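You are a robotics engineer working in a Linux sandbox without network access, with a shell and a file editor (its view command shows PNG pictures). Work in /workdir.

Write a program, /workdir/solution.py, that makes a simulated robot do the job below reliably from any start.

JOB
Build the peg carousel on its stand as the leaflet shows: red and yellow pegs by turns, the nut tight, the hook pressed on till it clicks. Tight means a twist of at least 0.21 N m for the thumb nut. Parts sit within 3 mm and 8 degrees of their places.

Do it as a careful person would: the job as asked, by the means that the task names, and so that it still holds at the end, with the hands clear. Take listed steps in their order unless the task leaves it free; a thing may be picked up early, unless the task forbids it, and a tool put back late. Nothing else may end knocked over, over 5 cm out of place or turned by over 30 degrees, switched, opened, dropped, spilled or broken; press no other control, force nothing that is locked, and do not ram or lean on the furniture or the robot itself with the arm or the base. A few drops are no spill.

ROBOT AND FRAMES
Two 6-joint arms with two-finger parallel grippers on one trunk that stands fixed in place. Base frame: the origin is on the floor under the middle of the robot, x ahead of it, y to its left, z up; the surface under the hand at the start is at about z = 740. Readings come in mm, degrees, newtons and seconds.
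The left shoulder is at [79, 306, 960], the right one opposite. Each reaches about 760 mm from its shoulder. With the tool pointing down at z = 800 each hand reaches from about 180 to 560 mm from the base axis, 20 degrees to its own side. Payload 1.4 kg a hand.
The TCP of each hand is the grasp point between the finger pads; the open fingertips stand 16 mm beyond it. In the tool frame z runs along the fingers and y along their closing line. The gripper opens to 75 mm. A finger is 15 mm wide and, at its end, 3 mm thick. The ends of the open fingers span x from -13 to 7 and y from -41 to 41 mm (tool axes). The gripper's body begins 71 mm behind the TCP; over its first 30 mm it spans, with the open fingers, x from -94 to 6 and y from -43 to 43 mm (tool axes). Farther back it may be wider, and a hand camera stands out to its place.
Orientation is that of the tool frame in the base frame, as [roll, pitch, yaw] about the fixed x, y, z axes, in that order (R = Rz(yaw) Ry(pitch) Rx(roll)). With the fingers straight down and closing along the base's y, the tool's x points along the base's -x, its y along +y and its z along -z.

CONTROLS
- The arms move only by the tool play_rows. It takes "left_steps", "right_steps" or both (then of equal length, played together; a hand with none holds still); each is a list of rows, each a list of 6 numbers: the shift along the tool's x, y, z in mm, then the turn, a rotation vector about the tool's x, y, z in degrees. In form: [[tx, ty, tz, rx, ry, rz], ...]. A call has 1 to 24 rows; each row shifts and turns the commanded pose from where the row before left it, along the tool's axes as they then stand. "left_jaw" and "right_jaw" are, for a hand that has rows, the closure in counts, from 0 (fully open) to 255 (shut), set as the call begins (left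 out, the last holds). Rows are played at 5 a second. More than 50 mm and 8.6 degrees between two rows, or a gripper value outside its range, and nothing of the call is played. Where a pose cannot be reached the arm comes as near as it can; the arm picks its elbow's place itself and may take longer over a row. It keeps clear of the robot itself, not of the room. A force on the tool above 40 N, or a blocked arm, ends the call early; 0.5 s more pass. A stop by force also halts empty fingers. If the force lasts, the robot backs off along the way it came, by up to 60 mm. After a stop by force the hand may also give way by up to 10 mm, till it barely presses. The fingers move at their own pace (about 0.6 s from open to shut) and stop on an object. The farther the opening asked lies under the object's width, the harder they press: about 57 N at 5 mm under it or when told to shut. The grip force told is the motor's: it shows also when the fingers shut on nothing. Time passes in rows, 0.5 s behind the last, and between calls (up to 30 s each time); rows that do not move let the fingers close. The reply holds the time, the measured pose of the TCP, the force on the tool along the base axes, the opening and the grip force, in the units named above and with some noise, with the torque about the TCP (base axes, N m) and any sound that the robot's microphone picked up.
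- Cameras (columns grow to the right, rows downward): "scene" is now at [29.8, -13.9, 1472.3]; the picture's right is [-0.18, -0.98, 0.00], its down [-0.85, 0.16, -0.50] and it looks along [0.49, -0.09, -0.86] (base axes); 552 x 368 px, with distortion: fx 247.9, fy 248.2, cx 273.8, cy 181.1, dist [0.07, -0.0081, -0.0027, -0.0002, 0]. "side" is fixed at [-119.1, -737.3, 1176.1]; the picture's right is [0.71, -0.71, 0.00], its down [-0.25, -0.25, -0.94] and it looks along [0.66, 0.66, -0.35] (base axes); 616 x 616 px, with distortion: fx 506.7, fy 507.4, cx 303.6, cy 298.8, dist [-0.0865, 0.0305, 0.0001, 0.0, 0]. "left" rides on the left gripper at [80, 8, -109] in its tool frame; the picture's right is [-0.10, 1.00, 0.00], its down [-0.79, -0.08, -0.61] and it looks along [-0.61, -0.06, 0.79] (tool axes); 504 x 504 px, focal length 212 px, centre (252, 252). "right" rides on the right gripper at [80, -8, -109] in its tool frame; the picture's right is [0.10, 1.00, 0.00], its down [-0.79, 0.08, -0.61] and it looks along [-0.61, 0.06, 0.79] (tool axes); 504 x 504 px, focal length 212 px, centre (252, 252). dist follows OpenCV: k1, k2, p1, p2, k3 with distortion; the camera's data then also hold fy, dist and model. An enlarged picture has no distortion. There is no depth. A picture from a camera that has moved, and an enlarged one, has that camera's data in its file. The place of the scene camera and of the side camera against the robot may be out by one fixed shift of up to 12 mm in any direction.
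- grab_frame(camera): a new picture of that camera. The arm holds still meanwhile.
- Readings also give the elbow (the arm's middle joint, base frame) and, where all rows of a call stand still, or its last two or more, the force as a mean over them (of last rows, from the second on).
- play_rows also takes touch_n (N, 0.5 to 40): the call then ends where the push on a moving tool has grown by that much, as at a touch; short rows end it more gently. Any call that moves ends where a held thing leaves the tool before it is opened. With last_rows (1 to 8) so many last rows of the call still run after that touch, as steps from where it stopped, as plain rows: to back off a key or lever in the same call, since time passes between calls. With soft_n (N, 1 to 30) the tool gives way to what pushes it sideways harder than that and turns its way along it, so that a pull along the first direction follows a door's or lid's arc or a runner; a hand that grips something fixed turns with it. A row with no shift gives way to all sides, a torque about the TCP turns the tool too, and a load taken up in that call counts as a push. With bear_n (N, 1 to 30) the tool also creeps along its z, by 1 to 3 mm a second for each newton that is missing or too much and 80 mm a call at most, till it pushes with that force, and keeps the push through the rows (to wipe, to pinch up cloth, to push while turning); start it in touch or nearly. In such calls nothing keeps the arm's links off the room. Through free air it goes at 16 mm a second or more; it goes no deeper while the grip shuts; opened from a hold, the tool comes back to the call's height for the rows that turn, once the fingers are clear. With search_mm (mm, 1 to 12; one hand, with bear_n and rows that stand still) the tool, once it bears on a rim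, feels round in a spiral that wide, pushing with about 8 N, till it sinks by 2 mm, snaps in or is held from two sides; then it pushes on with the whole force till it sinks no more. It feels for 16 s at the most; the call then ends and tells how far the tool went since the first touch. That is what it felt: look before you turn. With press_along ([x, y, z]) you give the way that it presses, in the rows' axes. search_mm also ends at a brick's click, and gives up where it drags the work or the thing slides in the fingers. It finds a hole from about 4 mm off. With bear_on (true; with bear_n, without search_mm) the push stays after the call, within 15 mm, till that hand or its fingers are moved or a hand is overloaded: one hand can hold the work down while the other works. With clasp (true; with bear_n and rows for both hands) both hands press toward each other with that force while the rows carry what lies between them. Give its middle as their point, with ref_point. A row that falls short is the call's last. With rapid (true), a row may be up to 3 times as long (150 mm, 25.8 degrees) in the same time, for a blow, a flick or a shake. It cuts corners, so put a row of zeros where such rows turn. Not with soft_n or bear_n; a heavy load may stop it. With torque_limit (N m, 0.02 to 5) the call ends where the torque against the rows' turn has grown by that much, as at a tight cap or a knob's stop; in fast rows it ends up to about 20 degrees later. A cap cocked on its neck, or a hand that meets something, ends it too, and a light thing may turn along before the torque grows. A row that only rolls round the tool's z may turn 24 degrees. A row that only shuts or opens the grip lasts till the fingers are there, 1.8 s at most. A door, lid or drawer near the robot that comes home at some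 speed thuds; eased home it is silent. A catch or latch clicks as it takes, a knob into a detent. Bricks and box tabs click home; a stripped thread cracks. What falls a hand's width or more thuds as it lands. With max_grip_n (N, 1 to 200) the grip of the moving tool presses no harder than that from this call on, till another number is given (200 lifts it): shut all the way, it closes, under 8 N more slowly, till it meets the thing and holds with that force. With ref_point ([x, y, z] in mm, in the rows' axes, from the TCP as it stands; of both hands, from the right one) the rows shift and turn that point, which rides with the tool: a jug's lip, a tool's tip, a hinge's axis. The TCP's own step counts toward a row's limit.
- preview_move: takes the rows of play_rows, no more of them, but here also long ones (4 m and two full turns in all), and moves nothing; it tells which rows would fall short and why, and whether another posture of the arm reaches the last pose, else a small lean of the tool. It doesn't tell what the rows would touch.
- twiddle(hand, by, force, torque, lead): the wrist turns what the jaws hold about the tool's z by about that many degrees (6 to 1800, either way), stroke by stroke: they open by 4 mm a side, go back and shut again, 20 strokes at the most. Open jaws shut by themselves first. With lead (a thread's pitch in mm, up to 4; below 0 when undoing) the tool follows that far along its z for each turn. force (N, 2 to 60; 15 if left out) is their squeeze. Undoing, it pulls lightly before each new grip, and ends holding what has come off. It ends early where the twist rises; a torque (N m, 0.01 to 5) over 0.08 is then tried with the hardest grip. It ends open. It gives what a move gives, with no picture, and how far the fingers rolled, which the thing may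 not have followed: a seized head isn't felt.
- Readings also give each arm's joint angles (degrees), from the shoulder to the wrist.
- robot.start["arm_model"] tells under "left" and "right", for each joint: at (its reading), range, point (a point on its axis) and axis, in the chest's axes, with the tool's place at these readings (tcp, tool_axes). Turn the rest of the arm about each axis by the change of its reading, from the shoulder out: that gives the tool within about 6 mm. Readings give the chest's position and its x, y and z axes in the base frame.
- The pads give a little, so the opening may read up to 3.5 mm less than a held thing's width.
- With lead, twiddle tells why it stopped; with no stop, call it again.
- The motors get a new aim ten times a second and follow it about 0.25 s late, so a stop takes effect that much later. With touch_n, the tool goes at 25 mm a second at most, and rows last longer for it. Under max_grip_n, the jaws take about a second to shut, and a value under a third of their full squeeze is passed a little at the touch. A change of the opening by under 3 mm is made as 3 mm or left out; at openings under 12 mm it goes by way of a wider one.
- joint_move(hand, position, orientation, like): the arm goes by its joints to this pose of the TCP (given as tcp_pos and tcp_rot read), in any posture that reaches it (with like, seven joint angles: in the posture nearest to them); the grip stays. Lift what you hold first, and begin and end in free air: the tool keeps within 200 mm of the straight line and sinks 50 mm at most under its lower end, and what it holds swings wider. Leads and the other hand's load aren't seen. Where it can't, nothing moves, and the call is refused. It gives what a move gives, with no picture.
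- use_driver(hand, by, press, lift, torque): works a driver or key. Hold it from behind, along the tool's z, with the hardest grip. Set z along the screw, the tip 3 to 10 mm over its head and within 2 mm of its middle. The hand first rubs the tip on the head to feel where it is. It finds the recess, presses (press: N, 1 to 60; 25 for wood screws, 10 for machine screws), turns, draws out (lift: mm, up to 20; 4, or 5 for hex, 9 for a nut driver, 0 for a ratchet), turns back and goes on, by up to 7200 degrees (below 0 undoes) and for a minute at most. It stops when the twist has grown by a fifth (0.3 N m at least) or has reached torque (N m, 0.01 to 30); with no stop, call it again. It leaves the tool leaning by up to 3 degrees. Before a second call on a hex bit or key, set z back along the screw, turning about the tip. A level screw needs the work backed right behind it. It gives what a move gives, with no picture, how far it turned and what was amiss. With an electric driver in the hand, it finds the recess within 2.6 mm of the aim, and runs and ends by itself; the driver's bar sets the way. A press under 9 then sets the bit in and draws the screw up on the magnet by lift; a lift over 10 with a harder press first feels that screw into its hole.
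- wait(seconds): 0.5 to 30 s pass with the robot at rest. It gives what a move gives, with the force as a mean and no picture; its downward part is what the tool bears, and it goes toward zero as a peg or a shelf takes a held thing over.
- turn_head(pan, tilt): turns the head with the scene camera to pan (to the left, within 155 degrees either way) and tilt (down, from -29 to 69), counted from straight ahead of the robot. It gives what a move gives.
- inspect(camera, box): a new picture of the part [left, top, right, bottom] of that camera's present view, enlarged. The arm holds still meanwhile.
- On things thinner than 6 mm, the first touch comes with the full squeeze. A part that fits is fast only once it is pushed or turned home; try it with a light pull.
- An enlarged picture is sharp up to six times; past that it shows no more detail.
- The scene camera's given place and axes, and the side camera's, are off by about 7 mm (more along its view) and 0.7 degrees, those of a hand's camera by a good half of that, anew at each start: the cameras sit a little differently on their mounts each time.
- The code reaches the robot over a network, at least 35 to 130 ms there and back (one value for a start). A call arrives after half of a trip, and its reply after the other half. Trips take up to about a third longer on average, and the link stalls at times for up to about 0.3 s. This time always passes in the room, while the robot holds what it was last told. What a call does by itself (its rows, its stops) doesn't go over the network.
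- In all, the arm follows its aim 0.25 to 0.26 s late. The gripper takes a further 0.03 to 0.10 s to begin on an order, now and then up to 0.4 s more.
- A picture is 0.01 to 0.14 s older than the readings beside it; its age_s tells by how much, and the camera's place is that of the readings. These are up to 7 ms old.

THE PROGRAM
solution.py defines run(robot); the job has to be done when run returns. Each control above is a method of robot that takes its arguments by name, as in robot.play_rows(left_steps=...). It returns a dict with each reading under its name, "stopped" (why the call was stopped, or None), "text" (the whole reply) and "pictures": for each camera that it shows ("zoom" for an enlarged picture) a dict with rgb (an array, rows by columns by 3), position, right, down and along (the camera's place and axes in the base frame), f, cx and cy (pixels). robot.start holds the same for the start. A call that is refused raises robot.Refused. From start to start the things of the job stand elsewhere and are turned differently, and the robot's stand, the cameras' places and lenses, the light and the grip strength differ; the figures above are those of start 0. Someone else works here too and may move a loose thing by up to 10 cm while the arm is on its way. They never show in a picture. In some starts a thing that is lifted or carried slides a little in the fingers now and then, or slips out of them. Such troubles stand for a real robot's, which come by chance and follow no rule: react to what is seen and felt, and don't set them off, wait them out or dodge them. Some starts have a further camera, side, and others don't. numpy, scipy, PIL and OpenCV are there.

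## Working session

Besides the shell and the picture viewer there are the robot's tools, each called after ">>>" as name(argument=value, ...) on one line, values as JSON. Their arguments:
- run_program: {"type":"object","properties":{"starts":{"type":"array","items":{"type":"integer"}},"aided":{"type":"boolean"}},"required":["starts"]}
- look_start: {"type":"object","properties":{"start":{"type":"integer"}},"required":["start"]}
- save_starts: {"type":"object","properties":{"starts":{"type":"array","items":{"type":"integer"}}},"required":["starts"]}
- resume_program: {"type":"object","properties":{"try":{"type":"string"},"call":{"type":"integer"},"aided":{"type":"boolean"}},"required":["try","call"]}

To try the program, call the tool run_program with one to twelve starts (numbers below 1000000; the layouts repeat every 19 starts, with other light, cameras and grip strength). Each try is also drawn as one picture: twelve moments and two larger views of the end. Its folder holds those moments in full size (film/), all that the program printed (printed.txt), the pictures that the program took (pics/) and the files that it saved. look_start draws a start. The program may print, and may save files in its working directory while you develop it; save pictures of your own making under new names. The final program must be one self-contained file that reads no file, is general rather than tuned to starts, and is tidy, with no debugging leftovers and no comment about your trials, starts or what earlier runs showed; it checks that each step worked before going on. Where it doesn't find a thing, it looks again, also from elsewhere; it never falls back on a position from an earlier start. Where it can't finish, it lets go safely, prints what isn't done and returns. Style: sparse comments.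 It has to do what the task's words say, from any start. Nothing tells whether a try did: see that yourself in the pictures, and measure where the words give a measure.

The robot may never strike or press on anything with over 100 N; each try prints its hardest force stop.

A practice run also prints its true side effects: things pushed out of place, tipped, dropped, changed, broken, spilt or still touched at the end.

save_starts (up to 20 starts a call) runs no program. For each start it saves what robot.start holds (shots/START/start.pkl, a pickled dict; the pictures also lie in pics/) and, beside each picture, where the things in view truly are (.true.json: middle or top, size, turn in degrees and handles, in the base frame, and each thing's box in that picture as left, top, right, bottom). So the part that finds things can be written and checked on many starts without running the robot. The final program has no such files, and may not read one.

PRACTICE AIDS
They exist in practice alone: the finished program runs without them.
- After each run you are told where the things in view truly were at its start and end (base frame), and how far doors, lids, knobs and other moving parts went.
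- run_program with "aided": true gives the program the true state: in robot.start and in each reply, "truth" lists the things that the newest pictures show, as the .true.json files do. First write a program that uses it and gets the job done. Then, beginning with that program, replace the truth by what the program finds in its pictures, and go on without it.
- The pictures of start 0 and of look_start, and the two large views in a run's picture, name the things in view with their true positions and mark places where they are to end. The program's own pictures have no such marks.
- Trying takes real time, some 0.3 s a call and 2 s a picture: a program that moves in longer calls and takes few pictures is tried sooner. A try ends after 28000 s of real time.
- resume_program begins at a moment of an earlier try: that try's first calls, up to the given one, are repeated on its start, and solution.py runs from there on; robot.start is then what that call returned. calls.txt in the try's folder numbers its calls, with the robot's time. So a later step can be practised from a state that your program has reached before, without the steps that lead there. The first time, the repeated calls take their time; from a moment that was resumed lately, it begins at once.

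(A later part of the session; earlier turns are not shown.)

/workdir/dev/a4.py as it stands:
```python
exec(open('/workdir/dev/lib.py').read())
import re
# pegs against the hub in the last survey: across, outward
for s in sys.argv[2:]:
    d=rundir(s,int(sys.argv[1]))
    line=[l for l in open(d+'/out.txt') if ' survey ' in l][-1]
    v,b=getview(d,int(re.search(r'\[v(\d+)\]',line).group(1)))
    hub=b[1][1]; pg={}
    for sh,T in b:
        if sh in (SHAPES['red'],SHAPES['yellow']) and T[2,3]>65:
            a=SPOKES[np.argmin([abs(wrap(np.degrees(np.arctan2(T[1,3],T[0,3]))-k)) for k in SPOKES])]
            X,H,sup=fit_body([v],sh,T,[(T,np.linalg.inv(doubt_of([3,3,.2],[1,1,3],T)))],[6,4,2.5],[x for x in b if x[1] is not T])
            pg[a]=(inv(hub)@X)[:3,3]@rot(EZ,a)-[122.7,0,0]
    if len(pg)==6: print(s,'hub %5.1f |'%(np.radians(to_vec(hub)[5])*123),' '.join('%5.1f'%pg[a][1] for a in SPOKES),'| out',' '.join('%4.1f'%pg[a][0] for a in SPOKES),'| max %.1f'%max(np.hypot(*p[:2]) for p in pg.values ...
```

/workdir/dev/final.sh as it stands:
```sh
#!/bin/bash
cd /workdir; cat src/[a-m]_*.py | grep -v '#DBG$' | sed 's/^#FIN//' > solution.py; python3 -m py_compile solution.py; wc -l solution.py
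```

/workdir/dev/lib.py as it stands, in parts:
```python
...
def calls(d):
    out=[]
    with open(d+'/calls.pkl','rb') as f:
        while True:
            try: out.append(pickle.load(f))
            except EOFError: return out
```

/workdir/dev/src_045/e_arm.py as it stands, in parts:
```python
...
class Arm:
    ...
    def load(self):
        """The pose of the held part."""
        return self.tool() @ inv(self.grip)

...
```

```bash
cd /workdir && export OMP_NUM_THREADS=1 && for d in runs/045_*; do echo "== $d slides $(grep -c ' slid ' $d/out.txt) eye $(grep -c 'of 29.0 ' $d/out.txt)"; grep -E "TROUBLE|!!" $d/out.txt | grep -v -i "click" | grep -v "changed by as much" | cut -c1-150; done; python3 dev/a4.py 45 166 185 145 152 153 135 136 137 138 148 149 150 | cut -c1-200; diff -r src dev/src_045 && echo same
```

```text
== runs/045_start135 slides 0 eye 1
332 577s TROUBLE a arm does not sit  
700 1132s !! play_rows stopped in row 1 (right hand): the held thing left the tool; the commanded pose is now the measured one [] 
702 1134s TROUBLE the right hand stopped short: stopped in row 1 (right hand): the held thing left the tool; the commanded pose is now the measured on
989 1489s !! play_rows None ['heard: snap'] 
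== runs/045_start136 slides 0 eye 1
616 1009s TROUBLE the fingers do not get round a nut  
952 1476s !! play_rows None ['heard: snap'] 
== runs/045_start137 slides 0 eye 2
112 227s TROUBLE the fingers do not get round a arm  
141 290s TROUBLE the fingers do not get round a arm  
1022 1724s !! play_rows None ['heard: snap'] 
== runs/045_start138 slides 0 eye 1
622 965s TROUBLE the fingers missed a part  
698 1073s !! play_rows None ['heard: snap'] 
== runs/045_start145 slides 5 eye 2
471 774s TROUBLE a arm does not go in  
626 1003s !! play_rows stopped in row 6 (left hand): the held thing left the tool; the commanded pose is now the measured one [] 
629 1005s TROUBLE the left hand stopped short: stopped in row 6 (left hand): the held thing left the tool; the commanded pose is now the measured one 
1245 1873s !! play_rows None ['heard: snap'] 
== runs/045_start148 slides 1 eye 3
79 152s TROUBLE no way on with a hook  
771 1233s !! play_rows None ['heard: snap'] 
== runs/045_start149 slides 0 eye 1
297 561s TROUBLE the fingers do not get round a arm  
876 1516s !! play_rows None ['heard: snap'] 
== runs/045_start150 slides 1 eye 1
671 1144s !! play_rows None ['heard: snap'] 
674 1148s !! play_rows None ['left hand out of reach, approached as far as the arm can: row 5 (row 5: the arm would meet the other arm; short by 5.0 m
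676 1150s TROUBLE the left hand stopped short: out of reach  
== runs/045_start152 slides 0 eye 2
420 706s TROUBLE the fingers do not get round a arm  
531 878s !! play_rows stopped in row 10 (left hand): the arm was blocked; the commanded pose is now the measured one [] 
534 880s TROUBLE the left hand stopped short: stopped in row 10 (left hand): the arm was blocked; the commanded pose is now the measured one  
1023 1496s !! play_rows None ['heard: snap'] 
== runs/045_start153 slides 0 eye 1
774 1200s !! play_rows stopped in row 7 (right hand): the held thing left the tool; the commanded pose is now the measured one [] 
777 1203s TROUBLE the right hand stopped short: stopped in row 7 (right hand): the held thing left the tool; the commanded pose is now the measured on
854 1295s !! play_rows None ['heard: snap'] 
== runs/045_start166 slides 1 eye 2
438 748s TROUBLE a cover is not where it was  
895 1386s !! play_rows None ['heard: snap'] 
== runs/045_start185 slides 1 eye 3
83 160s TROUBLE the fingers missed a part  
1079 1564s !! play_rows None ['heard: snap'] 
166 hub  -3.6 |   3.1   3.1   1.1  -0.5   0.9   0.4 | out  0.7  1.4  1.5  1.9  0.5 -0.2 | max 3.3
185 hub  -3.2 |   2.3   1.6   2.1   1.2   0.5  -0.8 | out -0.3  0.7  1.6  1.4  1.3  0.5 | max 2.6
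145 hub  -2.7 |   1.0   1.8   0.6  -0.1  -1.5  -0.9 | out  0.1  0.9  1.8  1.9  0.6  0.2 | max 2.0
152 hub  -2.7 |   2.6   2.1   0.6  -0.0  -0.4  -0.8 | out -0.2  0.9  1.2  1.2  0.3  0.0 | max 2.6
153 hub  -3.2 |   1.1   1.8   0.8  -0.9   0.1  -0.4 | out  0.7  1.5  1.5  1.3  0.3 -0.8 | max 2.4
135 hub  -3.0 |   2.1   2.5   1.6   1.1   1.4  -0.8 | out -0.8  0.7  1.7  1.3  0.6 -0.9 | max 2.6
136 hub  -1.2 |  -0.3   0.8   1.7   0.1  -1.5  -1.4 | out  0.5  0.6  1.2  1.6  0.7  1.3 | max 2.1
137 hub  -3.2 |   2.0   2.5   0.3   1.9  -0.9  -0.1 | out  0.1  0.8  2.0  1.0  0.5 -0.0 | max 2.7
138 hub  -3.3 |   1.1   0.8   1.0   1.6   1.1   0.0 | out -0.1  0.9  1.4  1.5  1.0  0.1 | max 2.2
148 hub  -3.5 |   1.7   2.1   1.2   1.1   0.9  -2.5 | out  0.4  0.7  1.3  1.0  1.7  0.4 | max 2.5
149 hub  -3.1 |   1.5   0.4   1.6   1.4  -0.9   0.2 | out  0.3  0.2  1.0  1.4  1.2  0.3 | max 1.9
150 hub  -3.2 |   1.7   2.2   0.5   1.1   0.8   0.8 | out -0.7  0.6  0.6  1.0  0.9  0.4 | max 2.3
same
```

View /workdir/runs/045_start166/film.png

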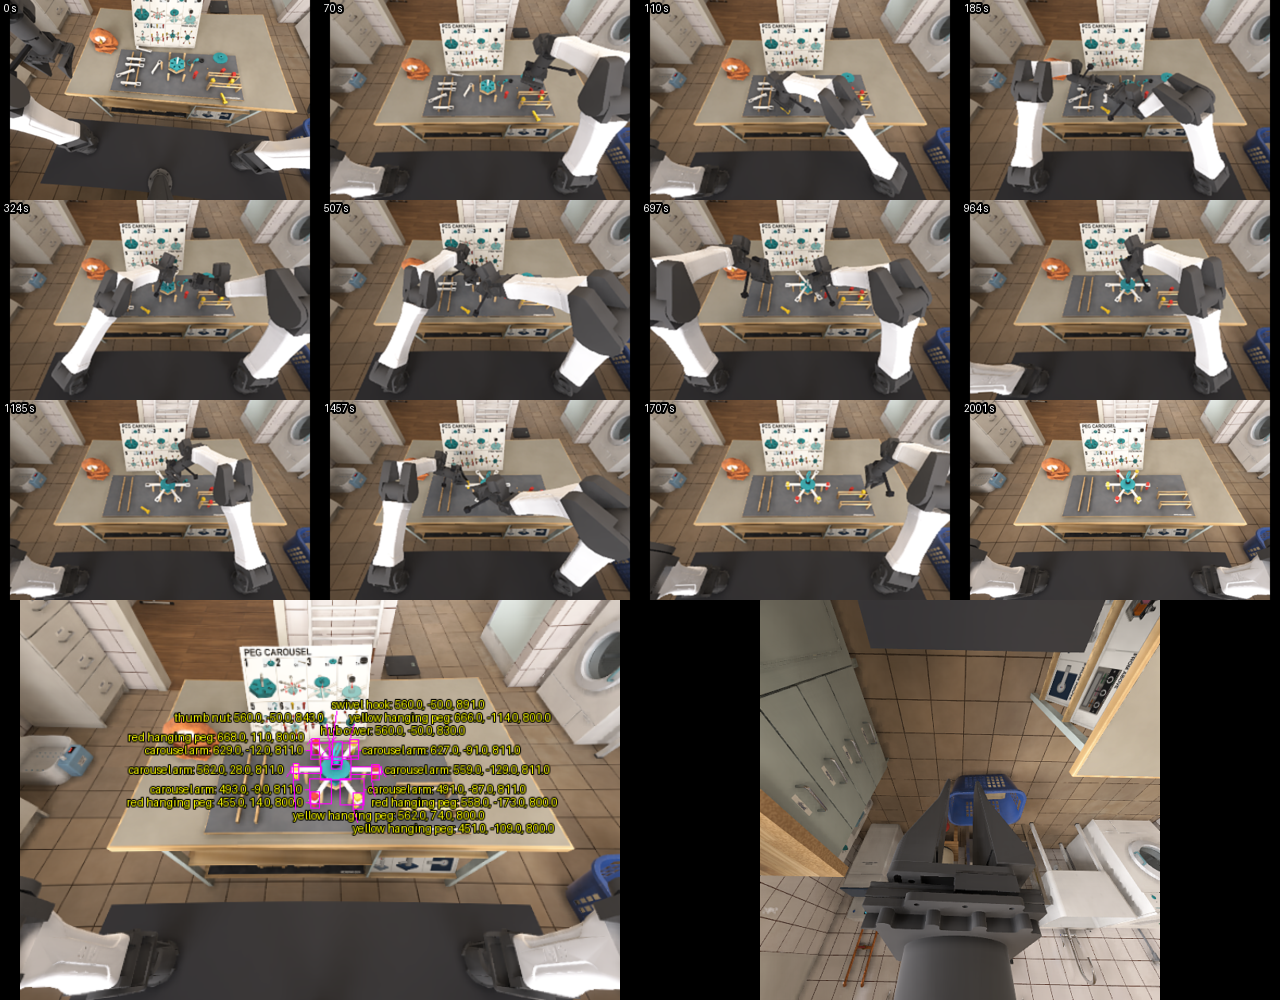

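```bash
cd /workdir && dev/final.sh && python3 dev/lint.py && md5sum solution.py && cp solution.py dev/solution_final.py && for d in runs/045_*; do grep STATE $d/out.txt | tail -1 | awk '{printf "%s ", $NF}'; done; echo; ls -l --time-style=+%H:%M runs/045_*/film.png | awk '{printf "%s ", $6}'; echo; grep -n "#" solution.py | grep -v -- "-----" | cut -c1-150; ls runs | sed 's/.*start//' | sort -n | uniq | awk '$1>134' | tr '\n' ' '
```

```text
3207 solution.py
unused def run
unread attrs {'t'}
[(3205, "print('Giving up:', trouble)"), (3207, "print('Not done: ' + ', '.join(builder.undone()) if builder.")]
longest 140
0d6053a0d4465bb086c80ab09fddbcc0  solution.py
3189 3142 3418 2577 3674 2679 3173 2677 2986 2935 3123 3290 
00:00 00:00 00:00 00:00 00:00 00:00 00:00 00:00 00:00 00:00 00:00 00:00 
108:# Joints: base turn, shoulder, elbow, wrist pitch, wrist swing (0 = straight), roll.
305:# Kit frame: on the mat's top under the stud, x toward the leaflet, z up.
697:STIFFNESS = np.array([1.4, 1.4, 1.4, 0.175, 0.175, 0.175])  # N m to a degree
710:        # The readings are best in the middle of the work space, so the shift goes with the zeros.
921:# A peg may also hang askew on the rack, by a corner of its head.
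1386:# A sure grasp will do to fit a part, an interim one only to move it, and in a rough one the part turns as the fingers close.
1510:# A peg may slide the last bit into its eye by itself.
1893:    # Fingers that reach over a part meet it with their flanks, before their tips would.
1954:# A hand that watches looks past its fingertips.
2061:        # A part that lies up on the carousel is easily taken for one on the mat behind it.
2068:            # What the head doesn't see may be hidden, and is taken to be there till a hand has looked.
2200:    # ---- hand cameras
2318:    # ---- free motion
2606:            # Too wide a grip on a hanging peg has the rack in it as well.
2654:        # From above, an arm that lies on its back looks much like one that doesn't.
2732:        # Between fixed things the fingers keep to their planned line.
2749:        # The joints' friction can pass for a touch, so a stroke that ends early gets a second go.
2761:# The point of a part that goes in first, how far it goes in, and how well it has to be aimed.
2765:# A part feels for its hole on a line through it: how far out, how high over the rim, and the push outward and up.
2769:# How high over its place a part stays till it is screwed or pressed home.
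135 136 137 138 145 147 148 149 150 152 153 166 185 
```

```bash
cd /workdir && python3 - <<'E'
import pickle,glob,time
for r in ('042','045'):
  for d in sorted(glob.glob(f'runs/{r}_*')):
    ts=[]
    with open(d+'/calls.pkl','rb') as f:
        while True:
            try: ts.append(pickle.load(f)['t0'])
            except EOFError: break
    print(d[5:],time.strftime('%m-%d %H:%M',time.gmtime(ts[0])),time.strftime('%H:%M',time.gmtime(ts[-1])),end=' | ')
  print()
E
ls -ld --time-style=full-iso runs/045_start150 runs/045_start166 runs/044_start147 dev/src_045 | cut -c25-
```

```text
042_start123 01-02 03:22 04:12 | 042_start124 01-02 03:22 04:04 | 042_start125 01-02 03:22 04:37 | 042_start126 01-02 03:23 04:22 | 042_start127 01-02 03:23 04:08 | 042_start129 01-02 03:22 04:10 | 042_start130 01-02 03:22 04:10 | 042_start131 01-02 03:22 04:09 | 042_start132 01-02 03:23 04:04 | 042_start133 01-02 03:23 04:08 | 042_start134 01-02 03:22 04:09 | 042_start147 01-02 03:22 05:20 | 
045_start135 01-02 06:07 07:00 | 045_start136 01-02 06:07 06:59 | 045_start137 01-02 06:08 07:05 | 045_start138 01-02 06:07 06:50 | 045_start145 01-02 06:08 07:09 | 045_start148 01-02 06:07 06:51 | 045_start149 01-02 06:08 07:00 | 045_start150 01-02 06:07 06:52 | 045_start152 01-02 06:07 06:57 | 045_start153 01-02 06:08 06:57 | 045_start166 01-02 06:07 06:59 | 045_start185 01-02 06:07 07:01 | 
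  4096 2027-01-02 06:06:17.729797937 +0000 dev/src_045
  4096 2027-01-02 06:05:02.922954236 +0000 runs/044_start147
 12288 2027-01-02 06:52:58.263059328 +0000 runs/045_start150
 12288 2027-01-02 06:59:54.891074555 +0000 runs/045_start166
```

>>> run_program(starts=[139,140,141,142,143,144,146,151,204,164,171,167])

```text
start 139: the program ran to its end; ended at 1686 s after 1090 calls; force stops 0; side effects: none; picture: runs/046_start139/film.png
truly, at the start (base frame, mm): carousel arm middle [510.0, 420.0, 755.0], turned -171.0 degrees; carousel arm middle [504.0, 193.0, 755.0], turned -176.0 degrees; carousel arm middle [614.0, 175.0, 755.0], turned -87.0 degrees; carousel arm middle [413.0, 298.0, 763.0], turned 81.0 degrees; carousel arm middle [559.0, 316.0, 763.0], turned -90.0 degrees; carousel arm middle [671.0, 396.0, 753.0], turned 61.0 degrees; hub cover middle [616.0, -182.0, 757.0], turned 175.0 degrees; red hanging peg middle [475.0, -56.0, 781.0], turned -139.0 degrees; red hanging peg middle [455.0, -220.0, 787.0], turned -90.0 degrees; red hanging peg middle [455.0, -270.0, 787.0], turned -90.0 degrees; yellow hanging peg middle [410.0, -87.0, 781.0], turned -51.0 degrees; yellow hanging peg middle [385.0, -220.0, 787.0], turned -90.0 degrees; yellow hanging peg middle [385.0, -270.0, 787.0], turned -90.0 degrees; thumb nut middle [593.0, -78.0, 754.0], turned -113.0 degrees; swivel hook middle [518.0, -175.0, 756.0], turned 34.0 degrees
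truly, at the end (base frame, mm): carousel arm middle [511.0, 129.0, 811.0], turned 90.0 degrees; carousel arm middle [579.0, 89.0, 811.0], turned 30.0 degrees; carousel arm middle [442.0, 90.0, 811.0], turned 150.0 degrees; carousel arm middle [577.0, 9.0, 811.0], turned -31.0 degrees; carousel arm middle [507.0, -28.0, 811.0], turned -92.0 degrees; carousel arm middle [442.0, 12.0, 811.0], turned -150.0 degrees; hub cover middle [510.0, 50.0, 830.0], turned 152.0 degrees; red hanging peg middle [618.0, 110.0, 800.0], turned -152.0 degrees; red hanging peg middle [404.0, 113.0, 800.0], turned -31.0 degrees; red hanging peg middle [506.0, -73.0, 800.0], turned -92.0 degrees; yellow hanging peg middle [403.0, -10.0, 800.0], turned 28.0 degrees; yellow hanging peg middle [512.0, 173.0, 800.0], turned -91.0 degrees; yellow hanging peg middle [615.0, -14.0, 800.0], turned 149.0 degrees; thumb nut middle [510.0, 50.0, 843.0], turned -93.0 degrees; swivel hook middle [510.0, 50.0, 891.0], turned 88.0 degrees
The carousel is built.

start 140: the program ran to its end; ended at 1832 s after 1153 calls; force stops 0; side effects: none; picture: runs/046_start140/film.png
truly, at the start (base frame, mm): carousel arm middle [375.0, 316.0, 763.0], turned -90.0 degrees; carousel arm middle [421.0, 316.0, 763.0], turned -90.0 degrees; carousel arm middle [649.0, 410.0, 752.0], turned -1.0 degrees; carousel arm middle [578.0, 183.0, 755.0], turned 79.0 degrees; carousel arm middle [530.0, 332.0, 760.0], turned -3.0 degrees; carousel arm middle [412.0, 160.0, 755.0], turned 166.0 degrees; hub cover middle [638.0, -228.0, 757.0], turned 93.0 degrees; red hanging peg middle [513.0, -78.0, 781.0], turned -9.0 degrees; red hanging peg middle [527.0, -246.0, 781.0], turned 131.0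 degrees; red hanging peg middle [455.0, -270.0, 787.0], turned -90.0 degrees; yellow hanging peg middle [415.0, -128.0, 781.0], turned -179.0 degrees; yellow hanging peg middle [385.0, -220.0, 787.0], turned -90.0 degrees; yellow hanging peg middle [385.0, -270.0, 787.0], turned -90.0 degrees; thumb nut middle [600.0, -150.0, 754.0], turned -90.0 degrees; swivel hook middle [584.0, -91.0, 756.0], turned 31.0 degrees
truly, at the end (base frame, mm): carousel arm middle [577.0, 10.0, 811.0], turned -31.0 degrees; carousel arm middle [511.0, 129.0, 811.0], turned 89.0 degrees; carousel arm middle [509.0, -29.0, 811.0], turned -91.0 degrees; carousel arm middle [443.0, 90.0, 811.0], turned 149.0 degrees; carousel arm middle [442.0, 11.0, 811.0], turned -150.0 degrees; carousel arm middle [578.0, 89.0, 811.0], turned 30.0 degrees; hub cover middle [511.0, 50.0, 830.0], turned 131.0 degrees; red hanging peg middle [617.0, 111.0, 800.0], turned -151.0 degrees; red hanging peg middle [509.0, -73.0, 800.0], turned 89.0 degrees; red hanging peg middle [404.0, 114.0, 800.0], turned -31.0 degrees; yellow hanging peg middle [403.0, -12.0, 800.0], turned -150.0 degrees; yellow hanging peg middle [616.0, -13.0, 800.0], turned 150.0 degrees; yellow hanging peg middle [512.0, 173.0, 800.0], turned 89.0 degrees; thumb nut middle [510.0, 50.0, 843.0], turned -95.0 degrees; swivel hook middle [510.0, 50.0, 891.0], turned 71.0 degrees
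The carousel is built.

start 141: the program ran to its end; ended at 1982 s after 1345 calls; force stops 0; side effects: none; picture: runs/046_start141/film.png
truly, at the start (base frame, mm): carousel arm middle [535.0, 1.0, 755.0], turned -123.0 degrees; carousel arm middle [444.0, 144.0, 763.0], turned -10.0 degrees; carousel arm middle [406.0, 71.0, 755.0], turned -7.0 degrees; carousel arm middle [433.0, 277.0, 753.0], turned 29.0 degrees; carousel arm middle [559.0, 166.0, 763.0], turned -90.0 degrees; carousel arm middle [639.0, 31.0, 755.0], turned -87.0 degrees; hub cover middle [685.0, -369.0, 753.0], turned 87.0 degrees; red hanging peg middle [422.0, -306.0, 781.0], turned 58.0 degrees; red hanging peg middle [468.0, -366.0, 786.0], turned 90.0 degrees; red hanging peg middle [423.0, -478.0, 781.0], turned 128.0 degrees; yellow hanging peg middle [381.0, -275.0, 781.0], turned 73.0 degrees; yellow hanging peg middle [385.0, -370.0, 787.0], turned -90.0 degrees; yellow hanging peg middle [385.0, -420.0, 787.0], turned -90.0 degrees; thumb nut middle [548.0, -275.0, 754.0], turned -100.0 degrees; swivel hook middle [510.0, -328.0, 756.0], turned 16.0 degrees; carousel hub middle [510.0, -100.0, 828.0], turned -90.0 degrees
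truly, at the end (base frame, mm): carousel arm middle [578.0, -62.0, 811.0], turned 30.0 degrees; carousel arm middle [509.0, -179.0, 811.0], turned -90.0 degrees; carousel arm middle [577.0, -140.0, 811.0], turned -30.0 degrees; carousel arm middle [441.0, -138.0, 811.0], turned -150.0 degrees; carousel arm middle [511.0, -21.0, 811.0], turned 90.0 degrees; carousel arm middle [443.0, -60.0, 811.0], turned 150.0 degrees; hub cover middle [511.0, -100.0, 830.0], turned 103.0 degrees; red hanging peg middle [618.0, -40.0, 800.0], turned 29.0 degrees; red hanging peg middle [508.0, -223.0, 800.0], turned 89.0 degrees; red hanging peg middle [405.0, -36.0, 800.0], turned 150.0 degrees; yellow hanging peg middle [616.0, -163.0, 800.0], turned -31.0 degrees; yellow hanging peg middle [402.0, -160.0, 800.0], turned 29.0 degrees; yellow hanging peg middle [512.0, 23.0, 800.0], turned -90.0 degrees; thumb nut middle [510.0, -100.0, 843.0], turned -104.0 degrees; swivel hook middle [510.0, -100.0, 891.0], turned 92.0 degrees
The carousel is built.

start 142: the program ran to its end; ended at 5291 s after 1927 calls; force stops 0; side effects: none; picture: runs/046_start142/film.png
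truly, at the start (base frame, mm): carousel arm middle [425.0, 266.0, 763.0], turned -90.0 degrees; carousel arm middle [489.0, 262.0, 763.0], turned 101.0 degrees; carousel arm middle [671.0, 133.0, 755.0], turned 86.0 degrees; carousel arm middle [577.0, 374.0, 755.0], turned 60.0 degrees; carousel arm middle [709.0, 291.0, 752.0], turned -27.0 degrees; carousel arm middle [526.0, 130.0, 755.0], turned 173.0 degrees; hub cover middle [678.0, -295.0, 757.0], turned 2.0 degrees; red hanging peg middle [485.0, -189.0, 787.0], turned 125.0 degrees; red hanging peg middle [548.0, -282.0, 781.0], turned -167.0 degrees; red hanging peg middle [545.0, -344.0, 781.0], turned 131.0 degrees; yellow hanging peg middle [466.0, -238.0, 781.0], turned -157.0 degrees; yellow hanging peg middle [378.0, -286.0, 781.0], turned -176.0 degrees; yellow hanging peg middle [405.0, -372.0, 781.0], turned -142.0 degrees; thumb nut middle [650.0, -200.0, 754.0], turned -90.0 degrees; swivel hook middle [570.0, -117.0, 756.0], turned -54.0 degrees; carousel hub middle [560.0, 0.0, 828.0], turned -90.0 degrees
truly, at the end (base frame, mm): carousel arm middle [628.0, -39.0, 811.0], turned -29.0 degrees; carousel arm middle [628.0, 39.0, 811.0], turned 30.0 degrees; carousel arm middle [752.0, 83.0, 749.0], turned 87.0 degrees; carousel arm middle [560.0, -79.0, 811.0], turned -90.0 degrees; carousel arm middle [492.0, -40.0, 811.0], turned -150.0 degrees; carousel arm middle [559.0, 78.0, 811.0], turned 91.0 degrees; hub cover middle [678.0, -295.0, 757.0], turned 2.0 degrees; red hanging peg middle [436.0, -210.0, 787.0], turned 90.0 degrees; red hanging peg middle [548.0, -282.0, 781.0], turned -167.0 degrees; red hanging peg middle [545.0, -344.0, 781.0], turned 131.0 degrees; yellow hanging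 peg middle [466.0, -238.0, 781.0], turned -157.0 degrees; yellow hanging peg middle [378.0, -286.0, 781.0], turned -176.0 degrees; yellow hanging peg middle [405.0, -372.0, 781.0], turned -142.0 degrees; thumb nut middle [650.0, -200.0, 754.0], turned -90.0 degrees; swivel hook middle [432.0, -129.0, 757.0], turned -78.0 degrees
Giving up: a arm is out of reach
Not done: 1 x arm not in place, 3 x red not in place, 3 x yellow not in place, 1 x cover not in place, 1 x nut not in place, 1 x hook not in place

start 143: the program ran to its end; ended at 1630 s after 1087 calls; force stops 0; side effects: none; picture: runs/046_start143/film.png
truly, at the start (base frame, mm): carousel arm middle [378.0, 178.0, 761.0], turned -98.0 degrees; carousel arm middle [421.0, 216.0, 763.0], turned -90.0 degrees; carousel arm middle [503.0, 126.0, 755.0], turned 180.0 degrees; carousel arm middle [484.0, 267.0, 760.0], turned 94.0 degrees; carousel arm middle [688.0, 270.0, 752.0], turned 35.0 degrees; carousel arm middle [663.0, 187.0, 757.0], turned 177.0 degrees; hub cover middle [618.0, -338.0, 757.0], turned 34.0 degrees; red hanging peg middle [425.0, -188.0, 781.0], turned 102.0 degrees; red hanging peg middle [428.0, -333.0, 781.0], turned -155.0 degrees; red hanging peg middle [419.0, -383.0, 781.0], turned 30.0 degrees; yellow hanging peg middle [378.0, -206.0, 781.0], turned 169.0 degrees; yellow hanging peg middle [385.0, -308.0, 787.0], turned -87.0 degrees; yellow hanging peg middle [350.0, -395.0, 781.0], turned -128.0 degrees; thumb nut middle [582.0, -162.0, 754.0], turned 170.0 degrees; swivel hook middle [515.0, -168.0, 756.0], turned 67.0 degrees; carousel hub middle [510.0, -50.0, 828.0], turned -90.0 degrees
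truly, at the end (base frame, mm): carousel arm middle [511.0, 29.0, 811.0], turned 90.0 degrees; carousel arm middle [509.0, -129.0, 811.0], turned -90.0 degrees; carousel arm middle [579.0, -12.0, 811.0], turned 30.0 degrees; carousel arm middle [577.0, -91.0, 811.0], turned -31.0 degrees; carousel arm middle [442.0, -89.0, 811.0], turned -150.0 degrees; carousel arm middle [443.0, -9.0, 811.0], turned 149.0 degrees; hub cover middle [510.0, -50.0, 830.0], turned 55.0 degrees; red hanging peg middle [404.0, 15.0, 800.0], turned 149.0 degrees; red hanging peg middle [618.0, 10.0, 800.0], turned -151.0 degrees; red hanging peg middle [508.0, -173.0, 800.0], turned 90.0 degrees; yellow hanging peg middle [402.0, -111.0, 800.0], turned 30.0 degrees; yellow hanging peg middle [616.0, -114.0, 800.0], turned -31.0 degrees; yellow hanging peg middle [510.0, 73.0, 800.0], turned -90.0 degrees; thumb nut middle [510.0, -50.0, 843.0], turned 147.0 degrees; swivel hook middle [510.0, -50.0, 891.0], turned 89.0 degrees
The carousel is built.

start 144: the program ran to its end; ended at 1955 s after 1349 calls; force stops 0; side effects: none; picture: runs/046_start144/film.png
truly, at the start (base frame, mm): carousel arm middle [464.0, 186.0, 755.0], turned -161.0 degrees; carousel arm middle [421.0, 316.0, 763.0], turned -90.0 degrees; carousel arm middle [467.0, 316.0, 763.0], turned -90.0 degrees; carousel arm middle [513.0, 316.0, 763.0], turned -90.0 degrees; carousel arm middle [612.0, 165.0, 755.0], turned -10.0 degrees; carousel arm middle [641.0, 322.0, 750.0], turned -179.0 degrees; hub cover middle [640.0, -265.0, 757.0], turned 86.0 degrees; red hanging peg middle [511.0, -80.0, 781.0], turned -161.0 degrees; red hanging peg middle [492.0, -233.0, 781.0],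 turned -106.0 degrees; red hanging peg middle [455.0, -270.0, 787.0], turned -90.0 degrees; yellow hanging peg middle [370.0, -73.0, 781.0], turned -156.0 degrees; yellow hanging peg middle [384.0, -224.0, 757.0], turned -98.0 degrees; yellow hanging peg middle [385.0, -270.0, 787.0], turned -90.0 degrees; thumb nut middle [612.0, -94.0, 754.0], turned -139.0 degrees; swivel hook middle [561.0, -173.0, 756.0], turned 75.0 degrees
truly, at the end (base frame, mm): carousel arm middle [579.0, 88.0, 811.0], turned 30.0 degrees; carousel arm middle [512.0, 129.0, 811.0], turned 89.0 degrees; carousel arm middle [507.0, -28.0, 811.0], turned -92.0 degrees; carousel arm middle [443.0, 91.0, 811.0], turned 149.0 degrees; carousel arm middle [577.0, 10.0, 811.0], turned -31.0 degrees; carousel arm middle [441.0, 12.0, 811.0], turned -150.0 degrees; hub cover middle [511.0, 50.0, 830.0], turned 126.0 degrees; red hanging peg middle [404.0, 114.0, 800.0], turned -33.0 degrees; red hanging peg middle [507.0, -73.0, 800.0], turned -91.0 degrees; red hanging peg middle [617.0, 110.0, 800.0], turned -151.0 degrees; yellow hanging peg middle [402.0, -10.0, 800.0], turned -150.0 degrees; yellow hanging peg middle [616.0, -14.0, 800.0], turned 150.0 degrees; yellow hanging peg middle [513.0, 173.0, 800.0], turned -91.0 degrees; thumb nut middle [510.0, 50.0, 843.0], turned -147.0 degrees; swivel hook middle [510.0, 50.0, 891.0], turned -31.0 degrees
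The carousel is built.

start 146: the program ran to its end; ended at 1669 s after 1124 calls; force stops 0; side effects: none; picture: runs/046_start146/film.png
truly, at the start (base frame, mm): carousel arm middle [442.0, 217.0, 755.0], turned 88.0 degrees; carousel arm middle [380.0, 428.0, 755.0], turned 36.0 degrees; carousel arm middle [618.0, 362.0, 760.0], turned 6.0 degrees; carousel arm middle [515.0, 412.0, 760.0], turned 82.0 degrees; carousel arm middle [547.0, 250.0, 755.0], turned 35.0 degrees; carousel arm middle [643.0, 284.0, 755.0], turned -88.0 degrees; hub cover middle [621.0, -214.0, 757.0], turned -44.0 degrees; red hanging peg middle [455.0, -120.0, 787.0], turned -90.0 degrees; red hanging peg middle [479.0, -155.0, 781.0], turned 80.0 degrees; red hanging peg middle [467.0, -210.0, 757.0], turned -88.0 degrees; yellow hanging peg middle [366.0, -74.0, 781.0], turned -30.0 degrees; yellow hanging peg middle [333.0, -184.0, 781.0], turned 5.0 degrees; yellow hanging peg middle [429.0, -215.0, 781.0], turned -73.0 degrees; thumb nut middle [566.0, -4.0, 754.0], turned 94.0 degrees; swivel hook middle [504.0, -99.0, 756.0], turned -53.0 degrees
truly, at the end (base frame, mm): carousel arm middle [577.0, 59.0, 811.0], turned -30.0 degrees; carousel arm middle [509.0, 21.0, 811.0], turned -90.0 degrees; carousel arm middle [441.0, 62.0, 811.0], turned -151.0 degrees; carousel arm middle [511.0, 178.0, 811.0], turned 90.0 degrees; carousel arm middle [579.0, 137.0, 811.0], turned 29.0 degrees; carousel arm middle [443.0, 140.0, 811.0], turned 149.0 degrees; hub cover middle [510.0, 100.0, 830.0], turned -44.0 degrees; red hanging peg middle [508.0, -25.0, 800.0], turned -90.0 degrees; red hanging peg middle [405.0, 164.0, 800.0], turned 149.0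 degrees; red hanging peg middle [618.0, 159.0, 800.0], turned -151.0 degrees; yellow hanging peg middle [512.0, 223.0, 800.0], turned -90.0 degrees; yellow hanging peg middle [402.0, 41.0, 800.0], turned 29.0 degrees; yellow hanging peg middle [616.0, 36.0, 800.0], turned -30.0 degrees; thumb nut middle [510.0, 100.0, 843.0], turned -91.0 degrees; swivel hook middle [510.0, 100.0, 891.0], turned 148.0 degrees
The carousel is built.

start 151: the program ran to its end; ended at 1740 s after 1216 calls; force stops 0; side effects: none; picture: runs/046_start151/film.png
truly, at the start (base frame, mm): carousel arm middle [375.0, 216.0, 763.0], turned -90.0 degrees; carousel arm middle [421.0, 216.0, 763.0], turned -90.0 degrees; carousel arm middle [486.0, 269.0, 762.0], turned -112.0 degrees; carousel arm middle [695.0, 293.0, 751.0], turned 94.0 degrees; carousel arm middle [579.0, 171.0, 758.0], turned -177.0 degrees; carousel arm middle [538.0, 101.0, 755.0], turned 3.0 degrees; hub cover middle [585.0, -350.0, 757.0], turned -90.0 degrees; red hanging peg middle [455.0, -270.0, 787.0], turned -90.0 degrees; red hanging peg middle [434.0, -324.0, 781.0], turned 178.0 degrees; red hanging peg middle [440.0, -438.0, 781.0], turned 99.0 degrees; yellow hanging peg middle [397.0, -216.0, 781.0], turned 135.0 degrees; yellow hanging peg middle [385.0, -320.0, 787.0], turned -90.0 degrees; yellow hanging peg middle [359.0, -396.0, 781.0], turned -109.0 degrees; thumb nut middle [600.0, -250.0, 754.0], turned -90.0 degrees; swivel hook middle [530.0, -250.0, 789.0], turned -90.0 degrees; carousel hub middle [510.0, -50.0, 828.0], turned -90.0 degrees
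truly, at the end (base frame, mm): carousel arm middle [508.0, -129.0, 811.0], turned -91.0 degrees; carousel arm middle [511.0, 28.0, 811.0], turned 90.0 degrees; carousel arm middle [577.0, -92.0, 811.0], turned -31.0 degrees; carousel arm middle [442.0, -10.0, 811.0], turned 150.0 degrees; carousel arm middle [441.0, -88.0, 811.0], turned -151.0 degrees; carousel arm middle [579.0, -13.0, 811.0], turned 29.0 degrees; hub cover middle [510.0, -50.0, 830.0], turned -51.0 degrees; red hanging peg middle [618.0, 9.0, 800.0], turned -152.0 degrees; red hanging peg middle [404.0, 13.0, 800.0], turned 150.0 degrees; red hanging peg middle [508.0, -173.0, 800.0], turned 89.0 degrees; yellow hanging peg middle [402.0, -110.0, 800.0], turned 29.0 degrees; yellow hanging peg middle [615.0, -115.0, 800.0], turned -34.0 degrees; yellow hanging peg middle [511.0, 74.0, 800.0], turned -90.0 degrees; thumb nut middle [510.0, -50.0, 843.0], turned -140.0 degrees; swivel hook middle [510.0, -50.0, 891.0], turned -171.0 degrees
The carousel is built.

start 204: the program ran to its end; ended at 2260 s after 1504 calls; force stops 0; side effects: none; picture: runs/046_start204/film.png
truly, at the start (base frame, mm): carousel arm middle [425.0, 216.0, 763.0], turned -90.0 degrees; carousel arm middle [499.0, 263.0, 760.0], turned 111.0 degrees; carousel arm middle [566.0, 76.0, 755.0], turned -21.0 degrees; carousel arm middle [563.0, 216.0, 763.0], turned -90.0 degrees; carousel arm middle [609.0, 216.0, 763.0], turned -90.0 degrees; carousel arm middle [711.0, 178.0, 759.0], turned -109.0 degrees; hub cover middle [675.0, -337.0, 757.0], turned 167.0 degrees; red hanging peg middle [504.0, -163.0, 781.0], turned 48.0 degrees; red hanging peg middle [535.0, -319.0, 781.0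], turned -147.0 degrees; red hanging peg middle [505.0, -370.0, 787.0], turned -90.0 degrees; yellow hanging peg middle [460.0, -256.0, 781.0], turned 106.0 degrees; yellow hanging peg middle [376.0, -322.0, 758.0], turned -180.0 degrees; yellow hanging peg middle [464.0, -359.0, 781.0], turned -103.0 degrees; thumb nut middle [643.0, -216.0, 754.0], turned -58.0 degrees; swivel hook middle [628.0, -156.0, 756.0], turned -153.0 degrees
truly, at the end (base frame, mm): carousel arm middle [561.0, 29.0, 811.0], turned 89.0 degrees; carousel arm middle [492.0, -10.0, 811.0], turned 150.0 degrees; carousel arm middle [627.0, -90.0, 811.0], turned -30.0 degrees; carousel arm middle [559.0, -129.0, 811.0], turned -90.0 degrees; carousel arm middle [492.0, -88.0, 811.0], turned -150.0 degrees; carousel arm middle [628.0, -12.0, 811.0], turned 30.0 degrees; hub cover middle [560.0, -50.0, 830.0], turned 147.0 degrees; red hanging peg middle [454.0, 13.0, 800.0], turned 149.0 degrees; red hanging peg middle [668.0, 10.0, 800.0], turned -151.0 degrees; red hanging peg middle [558.0, -174.0, 800.0], turned -90.0 degrees; yellow hanging peg middle [667.0, -113.0, 800.0], turned 149.0 degrees; yellow hanging peg middle [562.0, 74.0, 800.0], turned 90.0 degrees; yellow hanging peg middle [452.0, -110.0, 800.0], turned 29.0 degrees; thumb nut middle [560.0, -50.0, 843.0], turned -46.0 degrees; swivel hook middle [560.0, -50.0, 891.0], turned 149.0 degrees
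The carousel is built.

start 164: the program ran to its end; ended at 1968 s after 1236 calls; force stops 0; side effects: none; picture: runs/046_start164/film.png
truly, at the start (base frame, mm): carousel arm middle [425.0, 266.0, 763.0], turned -90.0 degrees; carousel arm middle [471.0, 266.0, 763.0], turned -90.0 degrees; carousel arm middle [539.0, 160.0, 755.0], turned -70.0 degrees; carousel arm middle [657.0, 119.0, 755.0], turned 133.0 degrees; carousel arm middle [588.0, 361.0, 755.0], turned 19.0 degrees; carousel arm middle [720.0, 285.0, 752.0], turned 70.0 degrees; hub cover middle [793.0, -302.0, 748.0], turned 47.0 degrees; red hanging peg middle [503.0, -170.0, 781.0], turned 170.0 degrees; red hanging peg middle [460.0, -267.0, 781.0], turned -90.0 degrees; red hanging peg middle [526.0, -363.0, 781.0], turned -175.0 degrees; yellow hanging peg middle [428.0, -155.0, 781.0], turned 104.0 degrees; yellow hanging peg middle [391.0, -277.0, 781.0], turned -111.0 degrees; yellow hanging peg middle [434.0, -368.0, 781.0], turned 99.0 degrees; thumb nut middle [595.0, -120.0, 754.0], turned -119.0 degrees; swivel hook middle [559.0, -197.0, 757.0], turned 159.0 degrees; carousel hub middle [560.0, 0.0, 828.0], turned -90.0 degrees
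truly, at the end (base frame, mm): carousel arm middle [627.0, -41.0, 811.0], turned -31.0 degrees; carousel arm middle [561.0, 78.0, 811.0], turned 90.0 degrees; carousel arm middle [629.0, 38.0, 811.0], turned 29.0 degrees; carousel arm middle [493.0, 40.0, 811.0], turned 149.0 degrees; carousel arm middle [558.0, -79.0, 811.0], turned -91.0 degrees; carousel arm middle [492.0, -39.0, 811.0], turned -150.0 degrees; hub cover middle [560.0, 0.0, 830.0], turned 58.0 degrees; red hanging peg middle [454.0, 64.0, 800.0], turned 149.0 degrees; red hanging peg middle [557.0, -124.0, 800.0], turned -92.0 degrees; red hanging peg middle [668.0, 60.0, 800.0], turned -152.0 degrees; yellow hanging peg middle [562.0, 123.0, 800.0], turned 90.0 degrees; yellow hanging peg middle [453.0, -61.0, 800.0], turned -150.0 degrees; yellow hanging peg middle [665.0, -65.0, 800.0], turned -30.0 degrees; thumb nut middle [560.0, 0.0, 843.0], turned 48.0 degrees; swivel hook middle [560.0, 0.0, 891.0], turned 149.0 degrees
The carousel is built.

start 171: the program ran to its end; ended at 1903 s after 1186 calls; force stops 0; side effects: none; picture: runs/046_start171/film.png
truly, at the start (base frame, mm): carousel arm middle [470.0, 165.0, 755.0], turned 10.0 degrees; carousel arm middle [483.0, 28.0, 755.0], turned -145.0 degrees; carousel arm middle [469.0, 256.0, 755.0], turned -5.0 degrees; carousel arm middle [563.0, 166.0, 763.0], turned -90.0 degrees; carousel arm middle [645.0, 45.0, 755.0], turned 10.0 degrees; carousel arm middle [703.0, 194.0, 759.0], turned 171.0 degrees; hub cover middle [656.0, -406.0, 757.0], turned 117.0 degrees; red hanging peg middle [484.0, -290.0, 786.0], turned 47.0 degrees; red hanging peg middle [505.0, -370.0, 787.0], turned -90.0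 degrees; red hanging peg middle [538.0, -471.0, 781.0], turned 113.0 degrees; yellow hanging peg middle [435.0, -320.0, 787.0], turned -90.0 degrees; yellow hanging peg middle [415.0, -414.0, 786.0], turned -43.0 degrees; yellow hanging peg middle [433.0, -481.0, 781.0], turned -95.0 degrees; thumb nut middle [618.0, -190.0, 754.0], turned 139.0 degrees; swivel hook middle [580.0, -300.0, 789.0], turned -90.0 degrees
truly, at the end (base frame, mm): carousel arm middle [492.0, -139.0, 811.0], turned -150.0 degrees; carousel arm middle [627.0, -141.0, 811.0], turned -32.0 degrees; carousel arm middle [560.0, -179.0, 811.0], turned -90.0 degrees; carousel arm middle [561.0, -21.0, 811.0], turned 90.0 degrees; carousel arm middle [628.0, -61.0, 811.0], turned 30.0 degrees; carousel arm middle [493.0, -60.0, 811.0], turned 150.0 degrees; hub cover middle [560.0, -100.0, 830.0], turned 96.0 degrees; red hanging peg middle [559.0, -223.0, 800.0], turned 89.0 degrees; red hanging peg middle [668.0, -38.0, 800.0], turned -151.0 degrees; red hanging peg middle [455.0, -37.0, 800.0], turned 150.0 degrees; yellow hanging peg middle [561.0, 23.0, 800.0], turned -90.0 degrees; yellow hanging peg middle [665.0, -166.0, 800.0], turned -33.0 degrees; yellow hanging peg middle [453.0, -160.0, 800.0], turned 30.0 degrees; thumb nut middle [560.0, -100.0, 843.0], turned 134.0 degrees; swivel hook middle [560.0, -100.0, 891.0], turned -152.0 degrees
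The carousel is built.

start 167: the program ran to its end; ended at 1679 s after 1103 calls; force stops 0; side effects: none; picture: runs/046_start167/film.png
truly, at the start (base frame, mm): carousel arm middle [374.0, 311.0, 755.0], turned -178.0 degrees; carousel arm middle [378.0, 415.0, 763.0], turned -90.0 degrees; carousel arm middle [467.0, 416.0, 763.0], turned -90.0 degrees; carousel arm middle [519.0, 304.0, 755.0], turned 152.0 degrees; carousel arm middle [546.0, 448.0, 763.0], turned -80.0 degrees; carousel arm middle [632.0, 450.0, 758.0], turned 132.0 degrees; hub cover middle [743.0, -130.0, 748.0], turned 72.0 degrees; red hanging peg middle [466.0, -16.0, 781.0], turned 10.0 degrees; red hanging peg middle [506.0, -147.0, 781.0], turned 54.0 degrees; red hanging peg middle [455.0, -170.0, 787.0], turned -90.0 degrees; yellow hanging peg middle [365.0, -26.0, 781.0], turned -56.0 degrees; yellow hanging peg middle [336.0, -100.0, 781.0], turned -15.0 degrees; yellow hanging peg middle [421.0, -208.0, 781.0], turned -89.0 degrees; thumb nut middle [586.0, -68.0, 754.0], turned -124.0 degrees; swivel hook middle [560.0, 52.0, 756.0], turned 97.0 degrees; carousel hub middle [510.0, 150.0, 828.0], turned -90.0 degrees
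truly, at the end (base frame, mm): carousel arm middle [577.0, 109.0, 811.0], turned -31.0 degrees; carousel arm middle [513.0, 228.0, 811.0], turned 88.0 degrees; carousel arm middle [509.0, 71.0, 811.0], turned -90.0 degrees; carousel arm middle [579.0, 188.0, 811.0], turned 30.0 degrees; carousel arm middle [443.0, 191.0, 811.0], turned 148.0 degrees; carousel arm middle [441.0, 112.0, 811.0], turned -151.0 degrees; hub cover middle [510.0, 150.0, 830.0], turned 107.0 degrees; red hanging peg middle [405.0, 215.0, 800.0], turned 148.0 degrees; red hanging peg middle [508.0, 26.0, 800.0], turned 89.0 degrees; red hanging peg middle [618.0, 210.0, 800.0], turned -152.0 degrees; yellow hanging peg middle [515.0, 273.0, 800.0], turned -92.0 degrees; yellow hanging peg middle [616.0, 85.0, 800.0], turned -32.0 degrees; yellow hanging peg middle [402.0, 91.0, 800.0], turned 29.0 degrees; thumb nut middle [510.0, 150.0, 843.0], turned -128.0 degrees; swivel hook middle [510.0, 150.0, 891.0], turned 167.0 degrees
The carousel is built.
```

```bash
cd /workdir && md5sum solution.py dev/solution_final.py && cat runs/046_start142/printed.txt | tail -5; ls runs/046_start142 | head; ls runs/046_start142/pics | wc -l; awk 'NR%60==1' runs/046_start142/calls.txt | cut -c1-60 | tr '\n' ';'; for d in runs/0{33,34,37,39,42}_start*; do s=${d##*start}; if [ $((s%19)) = 9 ]; then echo; echo $d; grep -E "plan arm \[1[01][0-9]\. 1[23][0-9]|TROUBLE" $d/out.txt | cut -c1-110 | head -8; fi; done
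```

```text
0d6053a0d4465bb086c80ab09fddbcc0  solution.py
0d6053a0d4465bb086c80ab09fddbcc0  dev/solution_final.py
Giving up: a arm is out of reach
Not done: 1 x arm not in place, 3 x red not in place, 3 x yellow not in place, 1 x cover not in place, 1 x nut not in place, 1 x hook not in place
calls.txt
film
film.png
pics
printed.txt
solution.py
1790
1 3.8 s play_rows;61 114.8 s grab_frame;121 206.3 s inspect;181 323.0 s play_rows;241 437.7 s play_rows;301 567.2 s play_rows;361 709.7 s play_rows;421 805.3 s play_rows;481 916.8 s grab_frame;541 1013.0 s play_rows;601 1135.1 s grab_frame;661 1273.0 s play_rows;721 1362.9 s play_rows;781 1454.9 s play_rows;841 1574.5 s grab_frame;901 1685.5 s play_rows;961 1776.1 s inspect;1021 2052.1 s play_rows;1081 2192.8 s inspect;1141 2445.4 s grab_frame;1201 2585.8 s play_rows;1261 2731.1 s play_rows;1321 2874.6 s play_rows;1381 3072.9 s joint_move;1441 3342.3 s play_rows;1501 3557.4 s inspect;1561 3783.5 s play_rows;1621 3999.2 s inspect;1681 4278.8 s play_rows;1741 4494.8 s inspect;1801 4775.4 s play_rows;1861 4991.9 s inspect;1921 5274.3 s play_rows;
runs/034_start85
106 195s plan arm [110. 133.   7.]  left take 5.2 cpu 0.2 
130 238s TROUBLE the fingers do not get round a arm  
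188 322s plan arm [111. 133.   7.]  left take 5.2 cpu 0.2 
316 520s plan arm [111. 133.   7.]  left take 5.2 cpu 0.2 
443 735s plan arm [111. 133.   7.]  left take 5.2 cpu 0.2 

runs/037_start104

runs/042_start123
133 248s plan arm [110. 133.   7.]  left take 5.3 cpu 0.2 
417 760s plan arm [110. 133.   7.]  left take 5.3 cpu 0.2 
1176 1871s TROUBLE a yellow does not sit  grep: runs/037_start104/out.txt: No such file or directory
```

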